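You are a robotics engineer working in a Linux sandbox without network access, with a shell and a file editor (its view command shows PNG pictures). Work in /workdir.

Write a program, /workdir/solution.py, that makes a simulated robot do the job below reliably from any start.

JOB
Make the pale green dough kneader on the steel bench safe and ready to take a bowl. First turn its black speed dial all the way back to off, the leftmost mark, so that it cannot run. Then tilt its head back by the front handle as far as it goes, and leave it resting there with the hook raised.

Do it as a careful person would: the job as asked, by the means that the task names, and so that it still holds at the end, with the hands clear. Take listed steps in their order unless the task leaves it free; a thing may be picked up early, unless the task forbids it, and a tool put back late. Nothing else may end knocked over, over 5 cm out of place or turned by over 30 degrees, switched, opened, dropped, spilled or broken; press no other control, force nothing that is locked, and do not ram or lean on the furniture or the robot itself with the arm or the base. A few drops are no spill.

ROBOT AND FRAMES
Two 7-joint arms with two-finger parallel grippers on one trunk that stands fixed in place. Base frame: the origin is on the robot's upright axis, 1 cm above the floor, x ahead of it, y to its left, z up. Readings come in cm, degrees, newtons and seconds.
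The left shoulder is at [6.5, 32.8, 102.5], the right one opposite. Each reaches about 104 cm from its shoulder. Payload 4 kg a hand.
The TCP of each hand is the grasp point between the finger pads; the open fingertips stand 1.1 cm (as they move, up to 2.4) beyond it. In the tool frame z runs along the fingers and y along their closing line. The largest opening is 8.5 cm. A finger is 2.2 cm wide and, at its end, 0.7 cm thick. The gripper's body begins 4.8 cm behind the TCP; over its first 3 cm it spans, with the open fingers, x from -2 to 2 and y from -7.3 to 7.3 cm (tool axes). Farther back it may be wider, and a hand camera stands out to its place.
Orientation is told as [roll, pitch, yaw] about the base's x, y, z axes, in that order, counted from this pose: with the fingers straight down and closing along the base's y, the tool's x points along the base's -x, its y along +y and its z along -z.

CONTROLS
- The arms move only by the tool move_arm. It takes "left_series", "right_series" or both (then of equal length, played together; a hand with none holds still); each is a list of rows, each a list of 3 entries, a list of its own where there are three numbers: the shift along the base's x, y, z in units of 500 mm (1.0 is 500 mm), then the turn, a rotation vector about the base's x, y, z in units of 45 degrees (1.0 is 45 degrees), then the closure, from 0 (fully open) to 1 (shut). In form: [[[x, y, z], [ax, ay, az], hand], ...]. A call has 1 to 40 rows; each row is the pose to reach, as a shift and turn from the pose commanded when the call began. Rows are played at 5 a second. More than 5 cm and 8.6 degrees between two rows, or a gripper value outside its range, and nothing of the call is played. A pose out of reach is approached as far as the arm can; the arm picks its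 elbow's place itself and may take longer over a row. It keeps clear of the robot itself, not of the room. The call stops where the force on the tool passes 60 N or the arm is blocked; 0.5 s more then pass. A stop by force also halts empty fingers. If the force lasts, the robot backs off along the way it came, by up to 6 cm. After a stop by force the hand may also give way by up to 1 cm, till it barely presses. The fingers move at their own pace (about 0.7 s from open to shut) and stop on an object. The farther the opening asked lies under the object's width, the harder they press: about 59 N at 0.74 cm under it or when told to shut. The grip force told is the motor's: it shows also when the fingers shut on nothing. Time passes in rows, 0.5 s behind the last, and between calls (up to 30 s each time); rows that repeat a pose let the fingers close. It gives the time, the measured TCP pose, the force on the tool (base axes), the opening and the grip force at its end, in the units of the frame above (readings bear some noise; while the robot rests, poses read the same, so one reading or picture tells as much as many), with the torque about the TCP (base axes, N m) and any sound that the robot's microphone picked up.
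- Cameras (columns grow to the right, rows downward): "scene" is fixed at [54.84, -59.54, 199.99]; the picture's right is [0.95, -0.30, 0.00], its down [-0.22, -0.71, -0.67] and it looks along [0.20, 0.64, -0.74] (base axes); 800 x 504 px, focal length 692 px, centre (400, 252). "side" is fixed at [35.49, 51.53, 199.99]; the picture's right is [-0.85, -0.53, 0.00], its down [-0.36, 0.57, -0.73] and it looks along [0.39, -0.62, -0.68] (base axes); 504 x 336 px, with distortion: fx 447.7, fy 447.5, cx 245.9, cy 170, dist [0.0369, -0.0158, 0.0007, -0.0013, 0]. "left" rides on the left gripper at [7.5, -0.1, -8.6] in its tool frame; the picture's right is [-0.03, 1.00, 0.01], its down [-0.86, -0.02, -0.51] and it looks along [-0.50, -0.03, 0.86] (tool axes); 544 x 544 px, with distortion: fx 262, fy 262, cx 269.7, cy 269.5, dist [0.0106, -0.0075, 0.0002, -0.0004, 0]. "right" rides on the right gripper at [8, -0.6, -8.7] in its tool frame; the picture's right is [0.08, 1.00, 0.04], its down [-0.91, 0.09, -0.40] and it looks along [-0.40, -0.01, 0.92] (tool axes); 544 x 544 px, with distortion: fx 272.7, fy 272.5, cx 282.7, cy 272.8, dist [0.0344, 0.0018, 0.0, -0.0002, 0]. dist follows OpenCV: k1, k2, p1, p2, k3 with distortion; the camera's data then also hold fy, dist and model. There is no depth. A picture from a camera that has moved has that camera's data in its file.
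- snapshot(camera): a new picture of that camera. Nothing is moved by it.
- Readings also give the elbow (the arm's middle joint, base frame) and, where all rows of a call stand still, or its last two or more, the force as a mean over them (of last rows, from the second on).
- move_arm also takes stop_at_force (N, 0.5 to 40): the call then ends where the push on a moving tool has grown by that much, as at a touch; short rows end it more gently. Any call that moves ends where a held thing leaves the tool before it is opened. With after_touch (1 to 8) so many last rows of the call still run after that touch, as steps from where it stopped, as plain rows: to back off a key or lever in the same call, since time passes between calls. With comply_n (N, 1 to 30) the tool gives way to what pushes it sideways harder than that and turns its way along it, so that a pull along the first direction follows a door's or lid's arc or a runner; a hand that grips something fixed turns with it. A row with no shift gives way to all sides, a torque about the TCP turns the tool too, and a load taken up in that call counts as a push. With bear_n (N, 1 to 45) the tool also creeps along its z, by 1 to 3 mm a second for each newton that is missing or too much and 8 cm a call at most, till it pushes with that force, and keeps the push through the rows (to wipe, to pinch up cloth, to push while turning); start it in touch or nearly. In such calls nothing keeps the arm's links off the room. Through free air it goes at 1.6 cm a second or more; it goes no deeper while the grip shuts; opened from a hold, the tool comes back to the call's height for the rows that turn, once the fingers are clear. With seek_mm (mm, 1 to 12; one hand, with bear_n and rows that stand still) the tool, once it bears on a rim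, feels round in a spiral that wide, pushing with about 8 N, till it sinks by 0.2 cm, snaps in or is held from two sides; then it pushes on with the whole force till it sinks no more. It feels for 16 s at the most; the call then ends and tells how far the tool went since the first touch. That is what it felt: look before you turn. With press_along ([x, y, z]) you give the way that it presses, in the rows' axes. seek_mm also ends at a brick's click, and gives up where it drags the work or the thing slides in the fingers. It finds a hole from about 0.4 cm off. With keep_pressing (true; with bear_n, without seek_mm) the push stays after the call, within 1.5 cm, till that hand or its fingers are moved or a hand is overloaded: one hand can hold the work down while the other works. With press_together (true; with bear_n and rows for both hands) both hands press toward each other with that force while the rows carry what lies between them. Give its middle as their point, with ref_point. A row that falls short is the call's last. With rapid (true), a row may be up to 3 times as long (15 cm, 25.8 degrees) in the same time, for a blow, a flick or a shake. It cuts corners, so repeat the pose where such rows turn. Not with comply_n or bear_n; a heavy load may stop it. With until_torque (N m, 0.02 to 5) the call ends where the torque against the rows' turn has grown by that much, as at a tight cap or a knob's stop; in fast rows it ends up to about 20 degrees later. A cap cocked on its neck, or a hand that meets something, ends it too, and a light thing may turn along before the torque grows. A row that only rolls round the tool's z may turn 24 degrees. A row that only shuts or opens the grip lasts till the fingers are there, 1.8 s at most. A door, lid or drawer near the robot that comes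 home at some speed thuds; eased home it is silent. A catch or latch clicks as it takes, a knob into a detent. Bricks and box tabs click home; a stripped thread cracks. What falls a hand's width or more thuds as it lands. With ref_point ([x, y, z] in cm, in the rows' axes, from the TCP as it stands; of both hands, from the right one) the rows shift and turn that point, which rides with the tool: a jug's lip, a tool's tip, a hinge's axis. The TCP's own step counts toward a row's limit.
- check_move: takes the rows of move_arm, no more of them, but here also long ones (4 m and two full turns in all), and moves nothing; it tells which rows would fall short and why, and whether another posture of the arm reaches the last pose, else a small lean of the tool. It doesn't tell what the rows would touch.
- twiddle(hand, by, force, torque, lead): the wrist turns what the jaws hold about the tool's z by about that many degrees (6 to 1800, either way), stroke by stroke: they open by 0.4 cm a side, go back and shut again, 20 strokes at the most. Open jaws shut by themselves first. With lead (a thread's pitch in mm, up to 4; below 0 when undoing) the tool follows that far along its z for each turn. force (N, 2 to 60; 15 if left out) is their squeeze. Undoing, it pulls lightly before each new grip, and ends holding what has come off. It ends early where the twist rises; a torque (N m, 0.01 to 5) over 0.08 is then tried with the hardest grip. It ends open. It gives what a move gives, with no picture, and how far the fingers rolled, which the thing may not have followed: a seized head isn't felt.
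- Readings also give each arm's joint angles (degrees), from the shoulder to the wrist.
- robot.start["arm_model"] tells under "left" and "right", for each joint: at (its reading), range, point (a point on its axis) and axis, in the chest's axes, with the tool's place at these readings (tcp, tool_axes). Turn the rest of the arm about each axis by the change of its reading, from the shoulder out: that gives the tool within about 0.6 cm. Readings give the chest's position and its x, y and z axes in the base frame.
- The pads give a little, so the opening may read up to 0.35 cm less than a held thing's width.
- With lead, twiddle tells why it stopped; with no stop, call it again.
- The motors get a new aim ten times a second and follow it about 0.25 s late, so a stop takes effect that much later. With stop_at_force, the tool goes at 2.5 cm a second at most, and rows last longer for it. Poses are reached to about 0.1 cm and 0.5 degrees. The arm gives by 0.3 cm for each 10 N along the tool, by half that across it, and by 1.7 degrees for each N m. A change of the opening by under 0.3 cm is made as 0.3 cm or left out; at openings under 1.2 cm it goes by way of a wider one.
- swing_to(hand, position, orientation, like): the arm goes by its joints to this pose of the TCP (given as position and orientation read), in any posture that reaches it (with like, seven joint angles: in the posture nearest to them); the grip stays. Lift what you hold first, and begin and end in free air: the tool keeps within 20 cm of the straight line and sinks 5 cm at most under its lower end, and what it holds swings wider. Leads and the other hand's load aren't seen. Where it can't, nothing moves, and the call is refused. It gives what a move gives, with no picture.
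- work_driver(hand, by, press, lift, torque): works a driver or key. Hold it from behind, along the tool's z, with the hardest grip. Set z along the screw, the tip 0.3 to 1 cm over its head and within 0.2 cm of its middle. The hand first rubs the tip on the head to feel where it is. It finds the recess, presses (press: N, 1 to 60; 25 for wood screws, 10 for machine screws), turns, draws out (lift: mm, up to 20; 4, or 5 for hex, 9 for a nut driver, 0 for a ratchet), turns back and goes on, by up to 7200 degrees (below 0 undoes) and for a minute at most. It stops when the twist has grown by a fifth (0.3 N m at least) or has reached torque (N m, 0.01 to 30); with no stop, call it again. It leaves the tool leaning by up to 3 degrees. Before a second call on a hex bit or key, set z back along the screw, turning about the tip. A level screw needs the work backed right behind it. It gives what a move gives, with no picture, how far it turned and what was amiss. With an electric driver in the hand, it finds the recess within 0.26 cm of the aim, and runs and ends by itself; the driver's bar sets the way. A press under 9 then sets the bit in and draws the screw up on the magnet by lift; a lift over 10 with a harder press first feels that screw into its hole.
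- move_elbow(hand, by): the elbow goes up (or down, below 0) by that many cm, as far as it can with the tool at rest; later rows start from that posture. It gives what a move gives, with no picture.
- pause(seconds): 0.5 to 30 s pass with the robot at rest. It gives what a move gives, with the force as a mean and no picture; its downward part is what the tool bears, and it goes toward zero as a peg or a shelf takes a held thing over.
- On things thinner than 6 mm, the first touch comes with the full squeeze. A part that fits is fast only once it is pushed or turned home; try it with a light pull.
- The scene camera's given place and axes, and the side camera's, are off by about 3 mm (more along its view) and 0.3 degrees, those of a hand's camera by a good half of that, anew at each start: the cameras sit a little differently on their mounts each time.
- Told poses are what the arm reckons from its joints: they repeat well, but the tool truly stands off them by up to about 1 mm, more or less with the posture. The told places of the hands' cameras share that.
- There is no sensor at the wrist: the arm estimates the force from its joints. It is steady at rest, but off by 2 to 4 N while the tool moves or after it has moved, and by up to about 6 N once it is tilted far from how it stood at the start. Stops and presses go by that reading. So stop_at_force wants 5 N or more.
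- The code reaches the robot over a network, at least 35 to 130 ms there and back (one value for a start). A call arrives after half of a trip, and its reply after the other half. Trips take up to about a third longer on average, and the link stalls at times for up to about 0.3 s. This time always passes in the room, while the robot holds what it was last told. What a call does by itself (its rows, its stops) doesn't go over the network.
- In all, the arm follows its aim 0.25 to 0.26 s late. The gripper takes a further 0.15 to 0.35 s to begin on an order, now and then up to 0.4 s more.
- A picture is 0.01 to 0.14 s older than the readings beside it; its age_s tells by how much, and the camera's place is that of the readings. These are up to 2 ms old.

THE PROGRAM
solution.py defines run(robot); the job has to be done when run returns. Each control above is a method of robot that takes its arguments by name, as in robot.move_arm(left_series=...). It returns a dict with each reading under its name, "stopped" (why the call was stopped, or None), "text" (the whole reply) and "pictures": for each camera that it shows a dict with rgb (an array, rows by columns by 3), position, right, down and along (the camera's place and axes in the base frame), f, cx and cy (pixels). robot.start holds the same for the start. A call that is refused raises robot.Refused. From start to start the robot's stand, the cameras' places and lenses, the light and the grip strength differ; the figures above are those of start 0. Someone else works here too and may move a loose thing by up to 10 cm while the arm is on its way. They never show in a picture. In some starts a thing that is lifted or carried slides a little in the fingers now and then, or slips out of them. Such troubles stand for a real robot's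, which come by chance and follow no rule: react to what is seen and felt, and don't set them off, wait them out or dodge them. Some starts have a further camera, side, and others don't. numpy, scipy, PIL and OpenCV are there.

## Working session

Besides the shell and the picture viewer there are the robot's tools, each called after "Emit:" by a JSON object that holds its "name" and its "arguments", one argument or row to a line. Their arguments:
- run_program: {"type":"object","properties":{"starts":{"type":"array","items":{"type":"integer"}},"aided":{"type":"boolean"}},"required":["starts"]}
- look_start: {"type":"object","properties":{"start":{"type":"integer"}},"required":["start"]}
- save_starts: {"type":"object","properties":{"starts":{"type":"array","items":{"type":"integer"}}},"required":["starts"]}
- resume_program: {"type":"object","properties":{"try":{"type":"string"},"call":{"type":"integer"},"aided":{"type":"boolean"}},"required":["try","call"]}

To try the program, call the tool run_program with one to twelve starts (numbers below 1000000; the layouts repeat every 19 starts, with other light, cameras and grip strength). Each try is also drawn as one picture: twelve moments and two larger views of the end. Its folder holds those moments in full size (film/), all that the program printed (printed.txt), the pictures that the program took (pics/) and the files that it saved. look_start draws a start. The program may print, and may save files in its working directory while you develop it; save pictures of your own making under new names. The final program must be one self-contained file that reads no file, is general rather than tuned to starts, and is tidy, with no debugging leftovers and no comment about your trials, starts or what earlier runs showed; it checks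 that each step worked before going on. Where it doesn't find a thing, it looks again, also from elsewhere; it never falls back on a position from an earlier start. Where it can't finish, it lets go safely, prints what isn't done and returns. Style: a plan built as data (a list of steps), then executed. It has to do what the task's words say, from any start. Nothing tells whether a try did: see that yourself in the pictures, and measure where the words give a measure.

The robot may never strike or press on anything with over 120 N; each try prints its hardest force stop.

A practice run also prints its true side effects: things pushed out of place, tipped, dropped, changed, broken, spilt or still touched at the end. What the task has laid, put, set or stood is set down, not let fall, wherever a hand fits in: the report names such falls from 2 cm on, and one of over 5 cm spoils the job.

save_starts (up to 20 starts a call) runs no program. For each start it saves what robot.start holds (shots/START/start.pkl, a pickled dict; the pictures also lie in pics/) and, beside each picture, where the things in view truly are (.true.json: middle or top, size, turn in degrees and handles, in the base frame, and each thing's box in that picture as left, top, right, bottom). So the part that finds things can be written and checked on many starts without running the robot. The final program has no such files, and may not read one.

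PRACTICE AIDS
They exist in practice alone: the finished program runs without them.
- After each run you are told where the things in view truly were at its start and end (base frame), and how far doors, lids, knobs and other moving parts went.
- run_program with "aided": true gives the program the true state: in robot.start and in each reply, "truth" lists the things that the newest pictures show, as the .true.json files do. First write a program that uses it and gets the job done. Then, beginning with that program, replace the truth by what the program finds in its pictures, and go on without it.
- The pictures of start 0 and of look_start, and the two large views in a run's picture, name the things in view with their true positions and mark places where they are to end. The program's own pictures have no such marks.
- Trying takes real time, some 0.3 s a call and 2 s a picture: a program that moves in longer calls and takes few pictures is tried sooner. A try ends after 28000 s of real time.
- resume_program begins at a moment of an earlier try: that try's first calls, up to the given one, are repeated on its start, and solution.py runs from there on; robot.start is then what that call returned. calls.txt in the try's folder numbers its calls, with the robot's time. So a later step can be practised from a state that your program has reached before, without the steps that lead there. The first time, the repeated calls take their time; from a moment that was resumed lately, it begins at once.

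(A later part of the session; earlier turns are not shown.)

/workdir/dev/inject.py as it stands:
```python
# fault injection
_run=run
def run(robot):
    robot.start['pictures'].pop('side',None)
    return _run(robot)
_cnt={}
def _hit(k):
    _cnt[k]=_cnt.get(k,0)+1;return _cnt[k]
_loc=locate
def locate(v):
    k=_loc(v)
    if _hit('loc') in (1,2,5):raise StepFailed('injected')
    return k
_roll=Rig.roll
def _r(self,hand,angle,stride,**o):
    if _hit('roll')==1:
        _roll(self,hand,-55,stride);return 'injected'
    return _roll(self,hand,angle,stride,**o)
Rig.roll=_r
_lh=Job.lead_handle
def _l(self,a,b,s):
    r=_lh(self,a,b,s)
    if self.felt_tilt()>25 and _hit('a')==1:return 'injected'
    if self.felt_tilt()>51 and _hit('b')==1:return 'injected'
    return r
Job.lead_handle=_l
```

```bash
cd /workdir && wc -l dev/clean.py solution.py dev/tail.py dev/inject.py && cat dev/clean.py
```

```text
  794 dev/clean.py
  859 solution.py
   39 dev/tail.py
   26 dev/inject.py
 1718 total
"""Turn the dough kneader's speed dial to OFF, then tilt its head back to the stop.

The kneader is found by fitting a model of its shape to the pictures. The right hand
turns the dial. The hinge can be stiffer than one outstretched arm is strong, so both
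hands lift the handle wherever both can reach, in postures planned for leverage.

Lengths are in cm, angles in degrees, forces in N and torques in N m.
A pose is a pair: the TCP's position and a matrix whose columns are the tool's axes.
"""
from contextlib import suppress
from itertools import product
from typing import Callable, NamedTuple

import cv2
import numpy as np
from scipy.ndimage import map_coordinates
from scipy.optimize import least_squares
from scipy.spatial import ConvexHull
from scipy.spatial.transform import Rotation


class StepFailed(Exception):
    """A step's own check shows that it did not work."""


# ---------------------------------------------------------------- geometry

def unit(vectors):
    return vectors / np.maximum(np.linalg.norm(vectors, axis=-1, keepdims=True), 1e-9)


def turn(axes, angles):
    return Rotation.from_euler(axes, angles, degrees=True).as_matrix()


def turn_between(start, end):
    """The rotation vector that takes one set of axes to another."""
    return Rotation.from_matrix(end @ start.T).as_rotvec(degrees=True)


def blend(start, end, share):
    """The pose that lies this share of the way from one pose to another."""
    swing = Rotation.from_rotvec(share * turn_between(start[1], end[1]), degrees=True)
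    return start[0] + share * (end[0] - start[0]), swing.as_matrix() @ start[1]


def backed(pose, distance):
    """The pose drawn back along the fingers."""
    return pose[0] - distance * pose[1][..., 2], pose[1]


def facing(yaw, dip=0.0, roll=0.0):
    """Tool axes with the fingers ahead and the camera on top, then yawed, dipped and rolled."""
    return turn("ZYX", [yaw, dip, roll]) @ np.array([[0, 0, 1], [0, -1, 0], [1, 0, 0]])


def search(score, mean, spread, rounds=16, size=300):
    """Cross-entropy search for the best row; score rates an array of rows at once."""
    rng = np.random.default_rng(0)
    best = mean = np.array(mean, float)
    cov = np.diag(np.square(spread, dtype=float))
    for _ in range(rounds):
        rows = np.vstack([best, rng.multivariate_normal(mean, cov, size)])
        elite = rows[np.argsort(-score(rows))[:size // 8]]
        cov = 0.3 * cov + 0.7 * (elite - mean).T @ (elite - mean) / len(elite)
        best, mean = elite[0], elite.mean(0)
    return best


# ---------------------------------------------------------------- the kneader's shape
# Its frame: the origin in the middle of the head's hinge, x to the back, y left, z up.

HANDLE = np.array([-34.5, 0.0, 4.5])        # middle of the handle's bar, head down
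HANDLE_THICKNESS = 1.2
HEAD_TRAVEL = 55.0
DIAL = np.array([-8.3, -20.0, -8.5])        # where the dial's axis leaves the control box
DIAL_FRONT = -2.8                           # from there to the white pointer on its rib
DIAL_THICKNESS = 1.0                        # of the rib that is gripped
DIAL_OFF = -60.0                            # the pointer's angle, clockwise from upright


class Kneader(NamedTuple):
    """Where the kneader stands, and how its head and dial are turned."""
    x: float
    y: float
    z: float
    yaw: float = 0.0
    tilt: float = 0.0
    dial: float = 0.0
    scale: float = 1.0

    def frame(self, part):
        axes = self.scale * turn("z", self.yaw)
        origin = np.array(self[:3])
        if part == "head":
            return origin, axes @ turn("y", self.tilt)
        if part == "dial":
            return origin + axes @ DIAL, axes @ turn("x", self.dial)
        return origin, axes

    def place(self, points, part="body"):
        """Points of a part, in the base frame."""
        origin, axes = self.frame(part)
        return origin + np.asarray(points, float) @ axes.T

    def local(self, points, part="body"):
        """Points of the base frame, in a part's frame."""
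        origin, axes = self.frame(part)
        return (points - origin) @ axes / self.scale ** 2

    def tilt_at(self, point):
        """The head's tilt when its handle is at this point."""
        x, _, z = self.local(point)
        return np.degrees(np.arctan2(z, -x) - np.arctan2(HANDLE[2], -HANDLE[0]))


PLACE = ("x", "y", "z", "yaw", "scale")     # the fields that tell where the body stands


class Solid:
    """A convex piece of the kneader, with the part it belongs to and its colour."""

    def __init__(self, part, colour, corners):
        self.part, self.colour, self.corners = part, colour, np.array(corners, float)
        hull = ConvexHull(self.corners)
        self.planes = hull.equations
        self.edges = [(i, j, *self.corners[np.delete(hull.simplices[i], k)])
                      for i, others in enumerate(hull.neighbors)
                      for k, j in enumerate(others) if i < j]

    def outline(self, eye, spacing):
        """Rows of (point, direction) on the outline seen from eye, spacing radians apart."""
        front = self.planes @ np.append(eye, 1) > 0
        rows = []
        for i, j, a, b in self.edges:
            if front[i] != front[j]:
                count = round(np.linalg.norm(unit(a - eye) - unit(b - eye)) / spacing)
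                rows += [(a + (b - a) * (k + 0.5) / count, unit(b - a)) for k in range(count)]
        return np.reshape(rows, (-1, 2, 3))

    def crossed(self, eye, points, margin):
        """Which lines of sight through the points pass within margin of this solid."""
        gap = self.planes @ np.append(eye, 1) - margin
        rate = (points - eye) @ self.planes[:, :3].T + 1e-12
        enter = np.where(rate < 0, -gap / rate, 0).max(1)
        leave = np.where(rate > 0, -gap / rate, np.inf).min(1)
        return enter < leave


def block(low, high, chamfer=0.0):
    middle, half = np.add(high, low) / 2, np.subtract(high, low) / 2
    return np.unique([middle + np.array(signs) * (half - chamfer * (1 - face))
                      for signs in product((-1, 1), repeat=3) for face in np.eye(3)], axis=0)


def ring(x, radius):
    return [(x, radius * np.cos(a), radius * np.sin(a)) for a in np.radians(np.arange(0, 360, 15))]


FOOT = Solid("body", "green", block((-38, -15, -21.5), (4, 15, -18.3), 1.2))
COLUMN = Solid("body", "green", block((-8, -15, -19), (4, 15, -1.5), 1.5))
CONTROL_BOX = Solid("body", "green", block((-8, -26, -21.5), (4, -15, -1.5), 1.0))
HEAD = Solid("head", "green", block((-31, -7, 0), (0, 7, 8.5), 2.5))
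DISPLAY = Solid("body", "dark", block((-8.15, -23.5, -17.05), (-8.05, -16.5, -13.85)))
DIAL_DISC = Solid("dial", "dark", ring(-0.75, 2.0) + ring(0, 2.0))
DIAL_RIB = Solid("dial", "dark", block((-2.9, -0.5, -2.0), (-0.8, 0.5, 2.0)))
HOUSING = [FOOT, COLUMN, CONTROL_BOX, HEAD]
CONTROLS = [DISPLAY, DIAL_DISC, DIAL_RIB]


# ---------------------------------------------------------------- seeing

EDGE_CONTRAST = {"green": 2.5, "dark": 15.0}    # least fall across an outline, in grey levels
COARSE = 4                                      # pixels to a cell of the map of the paint
CLEAR_SHARE = 0.3                               # of the outline, found where a true fit puts it


class View:
    """A picture with its camera's data, as maps of how green and how dark it is."""

    def __init__(self, name, picture, hand_pose=None):
        self.name, self.picture, self.hand_pose = name, picture, hand_pose
        self.eye = np.array(picture["position"], float)
        self.axes = np.array([picture[key] for key in ("right", "down", "along")], float)
        self.mount = np.zeros(6)    # shift and turn of the camera against its told place
        self.mount_spread = np.repeat([0.3, 0.3] if hand_pose is None else [0.17, 0.17], 3)
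        rgb = cv2.GaussianBlur(np.asarray(picture["rgb"], np.float32), (0, 0), 0.8)
        grey = rgb.mean(2)
        lit = rgb[grey >= np.percentile(grey, 35)] + 1
        rgb = rgb * np.median(lit[:, 1:2] / lit, axis=0)
        green = rgb @ np.float32([-0.75, 1.0, -0.25])
        self.maps = {"green": green, "dark": -grey}
        share = cv2.resize(green / (grey + 15), None, fx=1 / COARSE, fy=1 / COARSE, interpolation=cv2.INTER_AREA)
        level = max(np.percentile(cv2.medianBlur(share, 5), 98.5), 0.02)
        self.paint = np.clip((share / level - 0.4) / 0.2, -1, 1)    # 1 on the kneader, -1 off it

    def project(self, points, mount=None):
        mount = self.mount if mount is None else mount
        rays = (points - self.eye) @ self.axes.T - mount[:3]
        rays = rays - np.cross(np.radians(mount[3:]), rays)
        depth = np.maximum(rays[..., 2], 1e-3)
        x, y = rays[..., 0] / depth, rays[..., 1] / depth
        lens = self.picture
        k1, k2, p1, p2, k3 = lens.get("dist", np.zeros(5))
        r2 = np.minimum(x * x + y * y, 3.0)
        gain = 1 + r2 * (k1 + r2 * (k2 + r2 * k3))
        u = x * gain + 2 * p1 * x * y + p2 * (r2 + 2 * x * x)
        v = y * gain + 2 * p2 * x * y + p1 * (r2 + 2 * y * y)
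        return np.stack([lens["cx"] + lens["f"] * u, lens["cy"] + lens.get("fy", lens["f"]) * v], -1)

    def sample(self, name, pixels):
        return map_coordinates(self.maps[name], [pixels[..., 1] - 0.5, pixels[..., 0] - 0.5],
                               order=1, mode="nearest")

    def shows(self, points):
        """Which points lie in the picture and, for a hand's camera, clear of its fingers."""
        pixels = self.project(points)
        size = np.array(self.maps["dark"].shape[::-1])
        inside = np.all((pixels > 6) & (pixels < size - 6), -1) & ((points - self.eye) @ self.axes[2] > 2)
        if self.hand_pose is None:
            return inside
        position, axes = self.hand_pose
        fingertips = position + axes @ [1.3, 0.0, 1.6]
        return inside & ((points - self.eye) @ np.cross(axes[:, 1], fingertips - self.eye) > 0)


class Edges(NamedTuple):
    """Points on a solid's outline, and where a view shows the edge at each."""
    view: View
    solid: Solid
    points: np.ndarray
    normals: np.ndarray
    pixels: np.ndarray
    sought: int

    def misses(self, kneader, mount=None):
        drawn = self.view.project(kneader.place(self.points, self.solid.part), mount)
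        return np.sum((drawn - self.pixels) * self.normals, 1)


def find_edges(view, kneader, solid, reach):
    """Seek the edge of a solid's colour within reach pixels of its expected outline."""
    rows = solid.outline(kneader.local(view.eye, solid.part), 6 / view.picture["f"])
    places = kneader.place(rows[:, 0], solid.part)
    free = view.shows(places)
    for other in HOUSING + CONTROLS:
        if other is not solid and (other.colour == solid.colour or other.part == "head"):
            free &= ~other.crossed(kneader.local(view.eye, other.part), kneader.local(places, other.part),
                                   0.7 if solid.colour == "green" else 0.05)
    points, directions = rows[free, 0], rows[free, 1]
    pixels = view.project(places[free])
    along = unit(view.project(kneader.place(points + 0.05 * directions, solid.part)) - pixels)
    inward = view.project(kneader.place(0.99 * points + 0.01 * solid.corners.mean(0), solid.part)) - pixels
    normals = along[:, ::-1] * [1, -1]
    normals *= -np.sign(np.sum(normals * inward, 1))[:, None]

    offsets = np.arange(-reach - 1.5, reach + 1.6, 0.5)
    across = pixels[:, None] + offsets[:, None] * normals[:, None]
    profile = np.mean([view.sample(solid.colour, across + side * along[:, None]) for side in range(-2, 3)], 0)
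    fall = profile[:, :-4] - profile[:, 4:]
    peak = fall[:, 1:-1].argmax(1) + 1
    before, at, after = (fall[np.arange(len(peak)), peak + k] for k in (-1, 0, 1))
    found = (at > EDGE_CONTRAST[solid.colour]) & (at > before) & (at > after)
    shift = offsets[peak + 2] + 0.25 * (after - before) / np.maximum(2 * at - before - after, 1e-6)
    seen = pixels + shift[:, None] * normals
    return Edges(view, solid, points[found], normals[found], seen[found], len(points))


def fit(views, kneader, solids, free, reaches=(6, 4, 3), calibrate=True):
    """Adjust the free fields, and the cameras' mounts, till the outlines meet the edges seen."""
    cameras = {view.name: view for view in views} if calibrate else {}

    def unpack(values):
        errors = values[len(free):].reshape(-1, 6)
        mounts = {name: error * view.mount_spread for (name, view), error in zip(cameras.items(), errors)}
        return kneader._replace(**dict(zip(free, values))), mounts

    def residuals(values, edges, softness):
        guess, mounts = unpack(values)
        misses = np.concatenate([e.misses(guess, mounts.get(e.view.name)) for e in edges])
        softened = np.sign(misses) * np.sqrt(np.log1p((misses / softness) ** 2))
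        return np.concatenate([0.5 * softened, values[len(free):], [(guess.scale - 1) / 0.02]])

    values = np.concatenate([[getattr(kneader, key) for key in free]]
                            + [view.mount / view.mount_spread for view in cameras.values()])
    for reach in reaches:
        edges = [find_edges(view, kneader, solid, reach) for view in views for solid in solids]
        edges = [e for e in edges if len(e.points)]
        if sum(len(e.points) for e in edges) < 15:
            break
        values = least_squares(residuals, values, x_scale="jac", max_nfev=8, args=(edges, reach / 4)).x
        kneader, mounts = unpack(values)
        for view in views:
            view.mount = mounts.get(view.name, view.mount)
    return kneader


def matched_share(views, kneader, solids):
    """How much of the expected outline the views show in its place."""
    edges = [find_edges(view, kneader, solid, 4) for view in views for solid in solids]
    return sum(np.sum(np.abs(e.misses(kneader)) < 1.5) for e in edges) / max(sum(e.sought for e in edges), 30)


def overlap(views, guesses):
    """For each guess at the kneader, how well its silhouette covers the paint in the views."""
    corners = np.array([[guess.place(solid.corners, solid.part) for solid in HOUSING] for guess in guesses])
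    scores = np.zeros(len(guesses))
    for view in views:
        painted = max(np.sum(view.paint > 0), 200)
        for k, solids in enumerate(np.int32(view.project(corners) / COARSE)):
            silhouette = np.zeros(view.paint.shape, np.uint8)
            for pixels in solids:
                cv2.fillConvexPoly(silhouette, cv2.convexHull(pixels), 1)
            scores[k] += view.paint[silhouette > 0].sum() / painted
    return scores / len(views)


def locate(views):
    """The kneader, from a search of the space before the robot and a fit to its edges."""
    def guess(row):
        return Kneader(*row[:4], np.clip(row[4], 0, HEAD_TRAVEL))

    rough = guess(search(lambda rows: overlap(views, [guess(row) for row in rows]),
                         mean=[100, 0, 105, 0, 25], spread=[15, 25, 10, 15, 30], size=200))
< truncated lines 331-465 >
... from the one given.

        Rows and the elbow lead the joints evenly there; where that would take the hand far
        out of its way, the robot finds a way itself.
        """
        arm, present = self.arms[hand], self.readings[f"{hand}_joint angles"]
        posture = arm.carry(like, pose)
        stages = 2 + int(np.abs(posture - present).max() / 25)
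        points, _, tools = arm.chain(np.linspace(present, posture, stages))
        if np.linalg.norm(points[:, -1] - np.linspace(points[0, -1], pose[0], stages), axis=1).max() > 20:
            orientation = Rotation.from_matrix(pose[1] @ FINGERS_DOWN).as_euler("xyz", degrees=True)
            self.note_free(self.robot.swing_to(hand=hand, position=pose[0].tolist(),
                                               orientation=orientation.tolist(), like=posture.tolist()))
            return
        for places, tool in zip(points[1:], tools[1:]):
            self.move({hand: (places[-1], tool)})
            rise = float(places[ELBOW, 2] - self.readings[f"{hand}_elbow"][2])
            if abs(rise) > 1.0:
                with suppress(self.robot.Refused):
                    self.note_free(self.robot.move_elbow(hand=hand, by=rise))

    def grip(self, hands, closure):
        self.closure.update(dict.fromkeys(hands, closure))
        self.play({hand: [self.pose(hand)] * 5 for hand in hands})

    def look(self, cameras):
        self.readings = self.robot.pause(seconds=0.5)
        return [View(name, self.robot.snapshot(camera=name)["pictures"][name],
                     self.pose(name) if name in SIDES else None) for name in cameras]


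# ---------------------------------------------------------------- planning the lift

GRIP_OFFSET = 1.9                   # from the middle of the bar, so that two hands fit
GRIP_DEPTH = 1.3                    # the bar lies this far beyond the TCP
KNOTS = np.linspace(0, HEAD_TRAVEL + 2, 4)      # tilts at which a hand's slant and dip are chosen
SHARED_PUSH, LONE_PUSH = 33.0, 60.0             # strength sought for each of two hands, or for one


def handle_pose(kneader, hand, tilt, slants, dips):
    """The pose of a hand that holds the bar at this tilt, slanted in from its own side."""
    weights = [np.interp(tilt, KNOTS, row) for row in np.eye(len(KNOTS))]
    side, slant, dip = SIDES[hand], np.radians(slants @ weights), np.radians(dips @ weights)
    fingers = np.stack([np.cos(slant) * np.cos(dip), -side * np.sin(slant) * np.cos(dip), -np.sin(dip)], -1)
    closing = unit(np.cross([0, -side, 0], fingers))
    axes = turn("z", kneader.yaw) @ np.stack([np.cross(closing, fingers), closing, fingers], -1)
    bar = kneader._replace(tilt=tilt).place(HANDLE + [0, side * GRIP_OFFSET, 0], "head")
    return backed((bar, axes), GRIP_DEPTH)


class Hold(NamedTuple):
    """How a hand holds the handle through the lift, and the posture that its arm begins in."""
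    slants: np.ndarray
    dips: np.ndarray
    posture: np.ndarray
    reaches: bool


def plan_hold(arm, hand, kneader, push):
    """The hold in which this arm comes nearest to that push all along the handle's arc."""
    swivels = np.array([[-0.3, 1, -0.8, 0, 0, 0, 1], [0, 0, 0, 0, 1, 0, -1]])    # of elbow and forearm

    def excess(values, limit):
        return np.maximum(values - limit, 0)

    def rehearse(rows):
        slants, dips = rows[:, 2:6], rows[:, 6:]
        first, _ = arm.follow(LIFTING_POSTURE + rows[:, :2] @ swivels,
                              handle_pose(kneader, hand, kneader.tilt, slants, dips), 10)
        postures, strengths, faults = first, [], 0
        awkward = (excess(np.abs(slants - 36), 8).sum(1) + excess(KNOTS - dips, 69).sum(1)
                   + 0.03 * (np.abs(np.diff(slants)) + np.abs(np.diff(dips))).sum(1))
        for tilt in np.linspace(kneader.tilt, KNOTS[-1], 15):
            pose, before = handle_pose(kneader, hand, tilt, slants, dips), postures
            postures, missed = arm.follow(before, pose, 3)
            bar = backed(pose, -GRIP_DEPTH)[0][0]
            onward = unit(np.cross(turn("z", kneader.yaw)[:, 1], bar - kneader[:3]))
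            strengths.append(np.clip(arm.strength(postures, bar, onward), 1, push))
            faults += (20 * excess(missed, 0.1) + excess(16, postures[:, ELBOW])
                       + excess(np.abs(postures), arm.limits[:, 1] - 15).sum(1)
                       + excess(np.abs(postures - before).max(1), 16))
            awkward += 0.02 * excess(np.abs(postures[:, FOREARM] + 15), 45)
        weakest = np.mean(np.power(strengths, -12.0), 0) ** (-1 / 12)
        return weakest - faults - awkward, faults, first

    best = search(lambda rows: rehearse(rows)[0], mean=[0, -20, 42, 40, 36, 30, 6, 2, -4, -10],
                  spread=[12, 25, 8, 8, 8, 8, 5, 5, 5, 5])
    _, faults, postures = rehearse(best[None])
    return Hold(best[2:6], best[6:], postures[0], faults[0] < 3)


def plan_holds(arms, kneader):
    """Holds for both hands if both can follow the handle to the top, else for the one that can."""
    holds = {hand: plan_hold(arm, hand, kneader, SHARED_PUSH) for hand, arm in arms.items()}
    able = [hand for hand, hold in holds.items() if hold.reaches]
    if not able:
        raise StepFailed("the handle's arc is out of reach")
    if len(able) == 1:
        return {hand: plan_hold(arms[hand], hand, kneader, LONE_PUSH) for hand in able}
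    return holds


# ---------------------------------------------------------------- the steps

DIAL_HAND = "right"
DIAL_VIEW_GAP, DIAL_GRIP_GAP = 9.5, 3.6         # from the TCP to the control box
HANDLE_GAP = 17.0                               # a hand this far behind its hold is in free air
LOOKOUTS = [                                    # the left hand's place, yaw and dip; the right mirrors it
    ((54, 25, 122), -20, 12),
    ((50, 35, 123), -22, 16),
    ((54, 18, 134), -10, 18),
]


class Job:
    """What the steps know and hand on to one another."""

    def __init__(self, robot):
        self.rig = Rig(robot)
        self.troubles = (StepFailed, robot.Refused)
        self.kneader = None
        self.views = []         # the pictures that the kneader is fitted to
        self.holds = {}         # by hand: its hold on the handle
        self.engaged = {}       # by hand: how far back its fingers are free of the work
        self.way_back = []      # goals that lead the hands away again, the last one first

    def look(self, cameras):
        """New views, with what is known of their cameras' mounts."""
        mounts = {view.name: view.mount for view in self.views}
        views = self.rig.look(cameras)
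        for view in views:
            view.mount = mounts.get(view.name, view.mount)
        return views

    def refine(self, views, solids, free):
        """Add nearer views to the fit, and check that they show the kneader where it is thought."""
        self.views += views
        self.kneader = fit(self.views, self.kneader, solids, [*PLACE, free], (10, 6, 4, 3))
        if matched_share(views, self.kneader, solids) < CLEAR_SHARE:
            raise StepFailed("from nearby, the kneader is not where it was seen")

    def go_in(self, goals):
        self.way_back.append({hand: self.rig.pose(hand) for hand in goals})
        self.rig.move(goals)

    def take_hold(self, goals, closure, thickness, gap):
        """Slip the fingers over a thing, close them and check that they hold it."""
        self.rig.grip(goals, NARROW)
        for hand, goal in goals.items():
            self.engaged[hand] = gap
            self.rig.move({hand: goal}, stride=0.5, stop_at_force=10)
        self.rig.grip(goals, closure)
        self.check_hold(thickness)

    def check_hold(self, thickness):
        for hand in self.engaged:
            if abs(self.rig.readings[f"{hand}_grip_width"] - thickness) > 0.5:
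                raise StepFailed(f"the {hand} hand has no proper hold")

    def at_dial(self, gap, roll):
        return {DIAL_HAND: (self.kneader.place(DIAL - [gap, 0, 0]), facing(self.kneader.yaw, 0, roll))}

    def at_handle(self, tilt, gap=0.0):
        return {hand: backed(handle_pose(self.kneader, hand, tilt, hold.slants, hold.dips), gap)
                for hand, hold in self.holds.items()}

    def lead_handle(self, start, end, stride):
        """Move the hands' aim along the handle's arc; gives why it stopped."""
        goals = [self.at_handle(tilt) for tilt in np.linspace(start, end, 2 + int(abs(end - start) / stride))]
        stopped = self.rig.play({hand: [goal[hand] for goal in goals] for hand in self.holds})
        self.check_hold(HANDLE_THICKNESS)
        return stopped

    def felt_dial(self):
        """The dial's angle, by the hand that holds it."""
        _, left, up = self.rig.pose(DIAL_HAND)[1][:, 0] @ turn("z", self.kneader.yaw)
        return np.degrees(np.arctan2(-left, up))

    def felt_tilt(self):
        """The head's tilt, by the hands that hold its handle."""
        return np.mean([self.kneader.tilt_at(backed(self.rig.pose(hand), -GRIP_DEPTH)[0])
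                        for hand in self.holds])


def find_kneader(job):
    """Look with every camera, from one lookout after another, till the kneader is clear."""
    for (x, y, z), yaw, dip in LOOKOUTS:
        with suppress(*job.troubles):
            for hand, side in SIDES.items():
                job.rig.reach(hand, (np.array([x, side * y, z]), facing(side * yaw, dip)), LOOKING_POSTURE)
            job.views = job.rig.look(job.rig.cameras)
            job.kneader = locate(job.views)
            return
    raise StepFailed("the kneader is not seen from any lookout")


def inspect_dial(job):
    """Go down beside the head, and see from two sides where the dial is and how it is set."""
    ahead = facing(job.kneader.yaw, 5)
    job.rig.reach(DIAL_HAND, (job.kneader.place(DIAL + [-36, -2, 10]), ahead), TURNING_POSTURE)
    job.go_in({DIAL_HAND: (job.kneader.place(DIAL + [-22, 0, 3.5]), ahead)})
    job.refine(job.look([DIAL_HAND]), HOUSING + [DISPLAY], "tilt")
    job.go_in(job.at_dial(DIAL_VIEW_GAP, 0))
    views = []
    for roll in (-60, 60):
        job.rig.move(job.at_dial(DIAL_VIEW_GAP, roll))
        views += job.look([DIAL_HAND])
    job.kneader = fit(views, read_dial(views, job.kneader), CONTROLS, ["y", "z", "dial"],
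                      (14, 8, 4), calibrate=False)
    job.refine(views, HOUSING + CONTROLS, "dial")


def grip_dial(job):
    job.rig.move(job.at_dial(DIAL_VIEW_GAP - 2, job.kneader.dial))
    job.take_hold(job.at_dial(DIAL_GRIP_GAP, job.kneader.dial), PINCH, DIAL_THICKNESS,
                  DIAL_VIEW_GAP - DIAL_GRIP_GAP)


def turn_dial(job):
    """Turn the dial to just short of OFF, then slowly on till its stop is felt."""
    if job.rig.roll(DIAL_HAND, min(DIAL_OFF + 10 - job.felt_dial(), 0), stride=8):
        raise StepFailed("the dial does not turn freely")
    stopped = job.rig.roll(DIAL_HAND, DIAL_OFF - 12 - job.felt_dial(), stride=1, until_torque=0.6)
    if not stopped or job.felt_dial() > DIAL_OFF + 2.5:
        raise StepFailed("the dial's stop was not felt at OFF")


def check_dial(job):
    views = job.look([DIAL_HAND])
    job.rig.move(job.at_dial(DIAL_VIEW_GAP, 0))
    job.kneader = read_dial(views + job.look([DIAL_HAND]), job.kneader)
    if abs(job.kneader.dial - DIAL_OFF) > 7:
        raise StepFailed(f"the dial stands {job.kneader.dial - DIAL_OFF:.0f} degrees from OFF")


def inspect_handle(job):
    """Take up the planned postures before the handle, and see it from nearby."""
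    job.holds = plan_holds(job.rig.arms, job.kneader)
    for hand, pose in job.at_handle(job.kneader.tilt, HANDLE_GAP).items():
        job.rig.reach(hand, pose, job.holds[hand].posture)
    job.refine(job.look(job.holds), HOUSING, "tilt")
    job.engaged = dict.fromkeys(job.holds, HANDLE_GAP - 8)
    job.rig.move(job.at_handle(job.kneader.tilt, 8))
    job.refine(job.look(job.holds), HOUSING, "tilt")


def grip_handle(job):
    job.rig.move(job.at_handle(job.kneader.tilt, 5))
    job.take_hold(job.at_handle(job.kneader.tilt), SHUT, HANDLE_THICKNESS, HANDLE_GAP)


def tilt_head(job):
    """Lead the handle up its arc, the last of it in small steps till the head goes no farther."""
    aim = job.kneader.tilt
    for short_of_top, stride in ((40, 1.0), (25, 1.0), (10, 1.0), (2, 0.5)):
        advance = HEAD_TRAVEL - short_of_top - job.felt_tilt()
        if advance > 0:
            if job.lead_handle(aim, aim + advance, stride):
                raise StepFailed(f"the head sticks at {job.felt_tilt():.0f} degrees")
            aim += advance

    felt = [job.felt_tilt()]
    while len(felt) < 3 or felt[-1] - felt[-3] > 0.12 or felt[-1] < HEAD_TRAVEL - 1:
        if aim > HEAD_TRAVEL + 8:
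            raise StepFailed("the head's stop was not felt")
        stopped = job.lead_handle(aim, aim + 0.25, 0.1)
        felt.append(job.felt_tilt())
        aim = felt[-1] if stopped else aim + 0.25
        if stopped:
            break
    job.lead_handle(aim, (aim + felt[-1]) / 2, 0.5)     # ease the push without drawing the head down


def check_head(job):
    find_kneader(job)
    if job.kneader.tilt < HEAD_TRAVEL - 1.2:
        raise StepFailed(f"the head rests at only {job.kneader.tilt:.0f} degrees")


def let_go(job):
    """Open whichever hands are at the work, and draw them straight back."""
    if job.engaged:
        job.rig.grip(job.engaged, NARROW)
        job.rig.move({hand: backed(job.rig.pose(hand), gap) for hand, gap in job.engaged.items()},
                     stride=1.2, within=4.0)
        job.rig.grip(job.engaged, OPEN)
        job.engaged = {}


def withdraw(job):
    """Let go, and take the hands out by the way they came."""
    let_go(job)
    while job.way_back:
        job.rig.move(job.way_back[-1])
        job.way_back.pop()


# ---------------------------------------------------------------- the plan

class Step(NamedTuple):
    """A part of the job; its actions are begun anew when one of them fails."""
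    goal: str
    actions: list[Callable]
    tries: int = 4


PLAN = [
    Step("turn the speed dial to OFF",
         [find_kneader, inspect_dial, grip_dial, turn_dial, let_go, check_dial, withdraw]),
    Step("tilt the head back to its stop",
         [find_kneader, inspect_handle, grip_handle, tilt_head, withdraw, check_head]),
]


def carry_out(step, job):
    """Whether the step worked within its tries."""
    for _ in range(step.tries):
        try:
            withdraw(job)
            for action in step.actions:
                action(job)
            return True
        except job.troubles as trouble:
            print(f"Could not {step.goal}: {trouble}.")
    return False


def run(robot):
    job = Job(robot)
    for number, step in enumerate(PLAN):
        if not carry_out(step, job):
            with suppress(*job.troubles):
                withdraw(job)
            print("Not done:", "; ".join(left.goal for left in PLAN[number:]))
            return
        print("Done:", step.goal)
```

```bash
cd /workdir && sed -n 325,470p dev/clean.py; cat dev/tail.py dev/inject.py dev/ed.py dev/summ.py
```

```text
    kneader = fit(views, rough, HOUSING, [*PLACE, "tilt"], (14, 9, 6, 4, 3))
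    if matched_share(views, kneader, HOUSING) < CLEAR_SHARE:
        raise StepFailed("the kneader is not clear in the pictures")
    return kneader


def read_dial(views, kneader):
    """The kneader with its dial's angle as close views show it: a white dot ringed with black."""
    spots = np.array(list(product([DIAL_FRONT], *[np.arange(-2.2, 2.2, 0.05)] * 2)))
    offsets = []
    for view in views:
        dark = view.sample("dark", view.project(kneader.place(DIAL + spots)))
        around = view.sample("dark", view.project(kneader.place(DIAL + spots[:, None] + ring(0, 0.42))))
        contrast = around.min(1) - dark
        if contrast.max() > 25:
            offsets.append(spots[contrast > 0.8 * contrast.max()].mean(0))
    if not offsets or np.ptp(offsets, axis=0).max() > 1.0:
        raise StepFailed("the dial's pointer is not clear in the pictures")
    _, left, up = np.mean(offsets, 0)
    return kneader._replace(dial=np.degrees(np.arctan2(-left, up)))


# ---------------------------------------------------------------- the arms

SIDES = {"left": 1, "right": -1}
FINGERS_DOWN = np.diag([-1.0, 1.0, -1.0])       # the tool's axes at orientation [0, 0, 0]
OPEN, NARROW, PINCH, SHUT = 0.0, 0.64, 0.92, 1.0
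ELBOW, FOREARM = 3, 4                           # their indices among the joints
JOINT_TORQUE = np.array([39, 39, 39, 39, 9, 9, 9])
LINK_WEIGHT = np.array([0.0, 11.4, 11.4, 9.1, 6.7, 6.7, 20.1])
LINK_CENTRE = np.array([0.5, 0.48, 0.56, 0.36, 0.6, 0.27, 0.25])    # as a share of its length
LOOKING_POSTURE = np.array([-70.0, 50, -125, 129, -60, -48, 95])
TURNING_POSTURE = np.array([-10.0, 62, -40, 80, -10, -50, 45])
LIFTING_POSTURE = np.array([-35.0, 60, -82, 95, 0, -20, -30])


class Arm:
    """The kinematics and strength of one arm; postures are rows of seven joint angles."""

    def __init__(self, start, hand):
        model, chest = start["arm_model"][hand], np.array(start["chest axes"])
        self.rest, self.limits = np.array(model["at"]), np.array(model["range"])
        self.points = start["chest position"] + np.vstack([model["point"], model["tcp"]]) @ chest
        self.axes = unit(model["axis"] @ chest)
        self.tool = (model["tool_axes"] @ chest).T

    def chain(self, postures):
        """The joints' places with the TCP last, the joints' axes and the tool's axes."""
        turned = np.tile(np.eye(3), (len(postures), 1, 1))
        points, axes = [np.tile(self.points[0], (len(postures), 1))], []
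        for axis, link, angles in zip(self.axes, np.diff(self.points, axis=0), (postures - self.rest).T):
            axes.append(turned @ axis)
            turned = turned @ Rotation.from_rotvec(np.outer(angles, axis), degrees=True).as_matrix()
            points.append(points[-1] + turned @ link)
        return np.stack(points, 1), np.stack(axes, 1), turned @ self.tool

    def follow(self, postures, pose, steps):
        """Reach for the pose with the least joint motion, as rows do; also gives what is missed."""
        for _ in range(steps):
            points, axes, tool = self.chain(postures)
            rates = np.concatenate([np.cross(axes, points[:, 7:] - points[:, :7]) / 100, axes], 2)
            error = np.hstack([(pose[0] - points[:, 7]) / 100, np.cross(tool, pose[1], axis=-2).sum(2) / 2])
            weights = np.linalg.solve(rates.transpose(0, 2, 1) @ rates + 1e-5 * np.eye(6), error[..., None])
            change = np.degrees(rates @ weights)[..., 0]
            postures = postures + change / np.maximum(1, np.abs(change).max(1, keepdims=True) / 25)
        return postures, 100 * np.linalg.norm(error, axis=1)

    def carry(self, posture, pose):
        """The posture that this one becomes when rows take the hand straight to the pose."""
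        postures = posture[None]
        points, _, tool = self.chain(postures)
        for share in np.linspace(0, 1, 21):
            postures, _ = self.follow(postures, blend((points[0, 7], tool[0]), pose, share), 3)
        return postures[0]

    def strength(self, postures, point, direction):
        """The hardest push at the point that no joint is too weak for."""
        points, axes, _ = self.chain(postures)
        centres = points[:, :7] + LINK_CENTRE[:, None] * np.diff(points, axis=1)
        borne = np.triu(np.tile(LINK_WEIGHT, (7, 1)))
        levers = borne @ centres - borne.sum(1)[:, None] * points[:, :7]
        gravity = np.sum(axes * np.cross(levers, [0, 0, 1]), 2) / 100
        per_newton = np.sum(axes * np.cross(point - points[:, :7], direction), 2) / 100
        spare = JOINT_TORQUE - np.sign(per_newton) * gravity
        return np.min(spare / np.maximum(np.abs(per_newton), 0.02), 1)


class Rig:
    """The robot's controls in terms of poses, with its latest readings."""

    def __init__(self, robot):
        self.robot, self.readings = robot, robot.start
        self.arms = {hand: Arm(robot.start, hand) for hand in SIDES}
        self.cameras = list(robot.start["pictures"])
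        self.closure = dict.fromkeys(SIDES, OPEN)

    def pose(self, hand):
        return (np.array(self.readings[f"{hand}_position"], float),
                turn("xyz", self.readings[f"{hand}_orientation"]) @ FINGERS_DOWN)

    def note_free(self, reply):
        """Keep the readings of a move that should have met nothing."""
        self.readings = reply
        if reply["stopped"]:
            raise StepFailed("an arm met something on its way")

    def play(self, paths, **options):
        """Lead each hand through its poses, the first being the present one; gives why it stopped."""
        series = {f"{hand}_series": [[((position - path[0][0]) / 50).tolist(),
                                      (turn_between(path[0][1], axes) / 45).tolist(),
                                      self.closure[hand]] for position, axes in path[1:]]
                  for hand, path in paths.items()}
        self.readings = self.robot.move_arm(**series, **options)
        return self.readings["stopped"]

    def move(self, goals, stride=3.0, within=1.0, **options):
        """Take each hand straight to its pose, through free air."""
        ways = {hand: (self.pose(hand), goal) for hand, goal in goals.items()}
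        rows = 1 + int(max(max(np.linalg.norm(end[0] - start[0]) / stride,
                               np.linalg.norm(turn_between(start[1], end[1])) / 7)
                           for start, end in ways.values()))
        paths = {hand: [blend(*way, k / rows) for k in range(rows + 1)] for hand, way in ways.items()}
        if self.play(paths, **options):
            raise StepFailed("a hand met something on its way")
        if any(np.linalg.norm(self.pose(hand)[0] - goal[0]) > within for hand, goal in goals.items()):
            raise StepFailed("a hand fell short of its place")

    def roll(self, hand, angle, stride, **options):
        """Roll a hand about its fingers, clockwise as seen from behind; gives why it stopped."""
        position, axes = self.pose(hand)
        angles = np.linspace(0, angle, 2 + int(abs(angle) / stride))
        return self.play({hand: [(position, axes @ turn("z", a)) for a in angles]}, **options)

    def reach(self, hand, pose, like):
        """Take a hand to its pose, and its arm into the posture that follows from the one given.

        Rows and the elbow lead the joints evenly there; where that would take the hand far
        out of its way, the robot finds a way itself.
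        """
        arm, present = self.arms[hand], self.readings[f"{hand}_joint angles"]
        posture = arm.carry(like, pose)
        stages = 2 + int(np.abs(posture - present).max() / 25)
        points, _, tools = arm.chain(np.linspace(present, posture, stages))
        if np.linalg.norm(points[:, -1] - np.linspace(points[0, -1], pose[0], stages), axis=1).max() > 20:
            orientation = Rotation.from_matrix(pose[1] @ FINGERS_DOWN).as_euler("xyz", degrees=True)
            self.note_free(self.robot.swing_to(hand=hand, position=pose[0].tolist(),


# ---- development logging
import pickle as _pk
def _log(*a):
    with open('log.txt','a') as f:print(*a,file=f)
_J=[]
_ji=Job.__init__
def _init(self,r):_ji(self,r);_J.append(self)
Job.__init__=_init
def _state(rig,hands,tag):
    r=rig.readings;k=_J[0].kneader;o=[]
    for h in hands:
        p,R=rig.pose(h);F=np.array(r[h+'_force'])
        if h in _J[0].holds and rig.closure[h]==SHUT:
            b=backed((p,R),-GRIP_DEPTH)[0];t=k.tilt_at(b);v=k.local(b);Fh=F@turn('z',k.yaw)@turn('y',t+7.4)
            o.append(f"{h[0]} th {t:.2f} r {np.hypot(v[0],v[2]):.2f} F {Fh.round().astype(int)} w {r[h+'_grip_width']} g {r[h+'_finger_force']:.0f}")
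        else:o.append(f"{h[0]} {p.round(1)} roll {Rotation.from_matrix(R@facing(0).T).as_euler('ZYX',degrees=True)[2]:.1f} F {F.round().astype(int)} T {np.round(r[h+'_wrist_torque'],1)} w {r[h+'_grip_width']} q {np.int32(r[h+'_joint angles'])}")
    _log(tag,r['clock'],' | '.join(o),(r['stopped'] or '')[:110],r.get('heard') or '')
_pl=Rig.play
def _play(self,paths,**o):
    s=_pl(self,paths,**o);_state(self,paths,'play');return s
Rig.play=_play
_sw=Rig.reach
def _swing(self,hand,pose,like,**k):
    try:_sw(self,hand,pose,like,**k)
    except Exception as e:_log('SWINGFAIL',e);raise
    _state(self,[hand],'swing dq %.0f'%np.abs(self.arms[hand].carry(like,pose)-self.readings[hand+'_joint angles']).max())
Rig.reach=_swing
_lk=Rig.look;_n=[0]
def _look(self,c):
    vs=_lk(self,c);_pk.dump([(v.name,v.picture,v.hand_pose) for v in vs],open(f'v{_n[0]}.pkl','wb'));_n[0]+=1;return vs
Rig.look=_look
_ms=matched_share
def matched_share(v,k,s):
    m=_ms(v,k,s);_log('FIT',_n[0]-1,np.round(k,2).tolist(),round(m,2));return m
_rd=read_dial
def read_dial(v,k):
    k=_rd(v,k);_log('DIAL',round(k.dial,1));return k
# fault injection
_run=run
def run(robot):
    robot.start['pictures'].pop('side',None)
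    return _run(robot)
_cnt={}
def _hit(k):
    _cnt[k]=_cnt.get(k,0)+1;return _cnt[k]
_loc=locate
def locate(v):
    k=_loc(v)
    if _hit('loc') in (1,2,5):raise StepFailed('injected')
    return k
_roll=Rig.roll
def _r(self,hand,angle,stride,**o):
    if _hit('roll')==1:
        _roll(self,hand,-55,stride);return 'injected'
    return _roll(self,hand,angle,stride,**o)
Rig.roll=_r
_lh=Job.lead_handle
def _l(self,a,b,s):
    r=_lh(self,a,b,s)
    if self.felt_tilt()>25 and _hit('a')==1:return 'injected'
    if self.felt_tilt()>51 and _hit('b')==1:return 'injected'
    return r
Job.lead_handle=_l
s=open('/workdir/dev/clean.py').read()
def rep(a,b):
    global s
    assert s.count(a)==1,(a,s.count(a))
    s=s.replace(a,b)
def save():
    open('/workdir/dev/clean.py','w').write(s)
    open('/workdir/solution.py','w').write(s+open('/workdir/dev/tail.py').read())
import sys,glob,re,ast
from calib import *
for d in sorted(glob.glob(f'/workdir/runs/{sys.argv[1]}_start*'),key=lambda d:int(d.split('start')[1])):
    s=int(d.split('start')[1]);L=open(d+'/log.txt').read().splitlines();t=true(s)
    fits=[(Kneader(*ast.literal_eval(l[l.index('['):l.index(']')+1])),float(l.split()[-1])) for l in L if l.startswith('FIT')]
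    F=[[np.array(x.split(),float) for x in re.findall(r'F \[([^\]]*)\]',l)] for l in L if ' th ' in l]
    th=[float(re.search(r'th (\S+)',l)[1]) for l in L if ' th ' in l]
    tq=[re.search(r'roll (\S+)',l)[1] for l in L if 'torque grew' in l]
    Fd=[np.linalg.norm(np.array(re.search(r'F \[([^\]]*)\]',l)[1].split(),float)) for l in L if l.startswith('play') and re.search(r'w (0\.|1\.)\S* q',l)]
    o=[s,s%19,'m%.2f'%min(m for _,m in fits),len(fits),'dq',[int(l.split()[2]) for l in L if l.startswith('swing')][5:-2],'dial',tq,[l.split()[1] for l in L if l.startswith('DIAL')],'Fd%.0f'%max(Fd+[0])]
    if len(fits)>5:o+=['eD',(fits[2][0].place(DIAL)-t.place(DIAL)).round(1),'eH',(fits[5][0].place(HANDLE,'head')-t.place(HANDLE,'head')).round(1)]
    if len(F)>2:o+=['n',len(F[0]),'fr%.0f'%-sum(f[2] for f in F[2]),'max%.0f'%max(np.linalg.norm(f) for r in F for f in r),'th',max(th),fits[-1][0].tilt]
    print(*o)
    for l in L:
        if 'SWINGFAIL' in l or ('stopped' in l and 'torque grew' not in l):print('    ',l[:230])
```

Emit:
{"name": "run_program", "arguments": {
  "starts": [229,8,4]
}}

```text
start 229: the program ran to its end; ended at 401 s after 248 calls; force stops 1, the hardest at 60 N; side effects: none; picture: runs/015_start229/film.png
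truly, at the start (base frame, cm): kneader speed dial middle [102.0, -5.1, 101.6], turned to 120.0 degrees (shut 0.0, open 120.0); kneader head middle [93.3, 14.0, 114.3], turned to -0.0 degrees (shut 0.0, open 55.0)
truly, at the end (base frame, cm): kneader speed dial middle [102.0, -5.1, 101.6], turned to -0.0 degrees (shut 0.0, open 120.0); kneader head middle [103.3, 15.2, 125.4], turned to 55.0 degrees (shut 0.0, open 55.0); dough hook middle [87.3, 13.4, 125.1], turned to -0.2 degrees (shut 0.0, open 360.0)
truly, parts that move: kneader speed dial turns from 0 (shut) to 120 (open) degrees: 120 at the start, -0 to 120 on the way, -0 at the end; kneader head turns from 0 (shut) to 55 (open) degrees: -0 at the start, -0 to 55 on the way, 55 at the end; dough hook turns from 0 (shut) to 360 (open) degrees: -0 at the start, -0.2 to -0 on the way, -0.2 at the end; water doser dial turns from 0 (shut) to 120 (open) degrees: 0 at the start, 0 to 0 on the way, 0 at the end; sieve drawer slides from 0 (shut) to 368 (open) mm: -0 at the start, -0 to -0 on the way, -0 at the end
Could not turn the speed dial to OFF: the dial does not turn freely.
Done: turn the speed dial to OFF
Could not tilt the head back to its stop: the head sticks at 31 degrees.
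Could not tilt the head back to its stop: the head sticks at 53 degrees.
Done: tilt the head back to its stop

start 8: the program ran to its end; ended at 491 s after 319 calls; force stops 0; side effects: none; picture: runs/015_start8/film.png
truly, at the start (base frame, cm): kneader speed dial middle [95.9, -30.0, 100.4], turned to 120.0 degrees (shut 0.0, open 120.0); kneader head middle [91.9, -9.3, 113.1], turned to -0.0 degrees (shut 0.0, open 55.0)
truly, at the end (base frame, cm): kneader speed dial middle [95.9, -30.0, 100.4], turned to -0.0 degrees (shut 0.0, open 120.0); kneader head middle [101.9, -10.5, 124.2], turned to 55.0 degrees (shut 0.0, open 55.0); water doser key middle [82.3, 37.1, 121.9], slid to -0.0 (shut 0.0, open 0.4); dough hook middle [86.0, -8.5, 123.9], turned to -0.1 degrees (shut 0.0, open 360.0); water doser dial middle [83.2, 49.1, 120.4], turned to 0.0 degrees (shut 0.0, open 120.0)
truly, parts that move: kneader speed dial turns from 0 (shut) to 120 (open) degrees: 120 at the start, -0 to 120 on the way, -0 at the end; kneader head turns from 0 (shut) to 55 (open) degrees: -0 at the start, -0 to 55 on the way, 55 at the end; water doser key slides from 0 (shut) to 4 (open) mm: -0 at the start, -0 to -0 on the way, -0 at the end; water doser dial turns from 0 (shut) to 120 (open) degrees: 0 at the start, 0 to 0 on the way, 0 at the end; dough hook turns from 0 (shut) to 360 (open) degrees: -0 at the start, -0.1 to -0 on the way, -0.1 at the end; sieve drawer slides from 0 (shut) to 368 (open) mm: -0 at the start, -0 to -0 on the way, -0 at the end
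Could not turn the speed dial to OFF: the dial does not turn freely.
Done: turn the speed dial to OFF
Could not tilt the head back to its stop: the head sticks at 30 degrees.
Could not tilt the head back to its stop: the head sticks at 53 degrees.
Done: tilt the head back to its stop

start 4: the program ran to its end; ended at 441 s after 306 calls; force stops 0; side effects: none; picture: runs/015_start4/film.png
truly, at the start (base frame, cm): kneader speed dial middle [98.1, -8.8, 100.2], turned to 120.0 degrees (shut 0.0, open 120.0); kneader head middle [90.4, 10.7, 112.9], turned to -0.0 degrees (shut 0.0, open 55.0); water doser key middle [72.2, 54.6, 121.7], slid to -0.0 (shut 0.0, open 0.4)
truly, at the end (base frame, cm): kneader speed dial middle [98.1, -8.8, 100.2], turned to 0.0 degrees (shut 0.0, open 120.0); kneader head middle [100.5, 11.4, 124.0], turned to 55.0 degrees (shut 0.0, open 55.0); dough hook middle [84.4, 10.5, 123.6], turned to -0.1 degrees (shut 0.0, open 360.0); water doser key middle [72.2, 54.6, 121.7], slid to -0.0 (shut 0.0, open 0.4); water doser dial middle [70.9, 66.5, 120.2], turned to 0.0 degrees (shut 0.0, open 120.0)
truly, parts that move: kneader speed dial turns from 0 (shut) to 120 (open) degrees: 120 at the start, 0 to 120 on the way, 0 at the end; kneader head turns from 0 (shut) to 55 (open) degrees: -0 at the start, -0 to 55 on the way, 55 at the end; water doser key slides from 0 (shut) to 4 (open) mm: -0 at the start, -0 to -0 on the way, -0 at the end; dough hook turns from 0 (shut) to 360 (open) degrees: -0 at the start, -0.1 to -0 on the way, -0.1 at the end; water doser dial turns from 0 (shut) to 120 (open) degrees: 0 at the start, 0 to 0 on the way, 0 at the end; sieve drawer slides from 0 (shut)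 to 368 (open) mm: -0 at the start, -0 to -0 on the way, -0 at the end; bun divider lid turns from 0 (shut) to 100 (open) degrees: -0 at the start, -0 to -0 on the way, -0 at the end
Could not turn the speed dial to OFF: the dial does not turn freely.
Done: turn the speed dial to OFF
Could not tilt the head back to its stop: the head sticks at 30 degrees.
Could not tilt the head back to its stop: the head sticks at 53 degrees.
Done: tilt the head back to its stop
```

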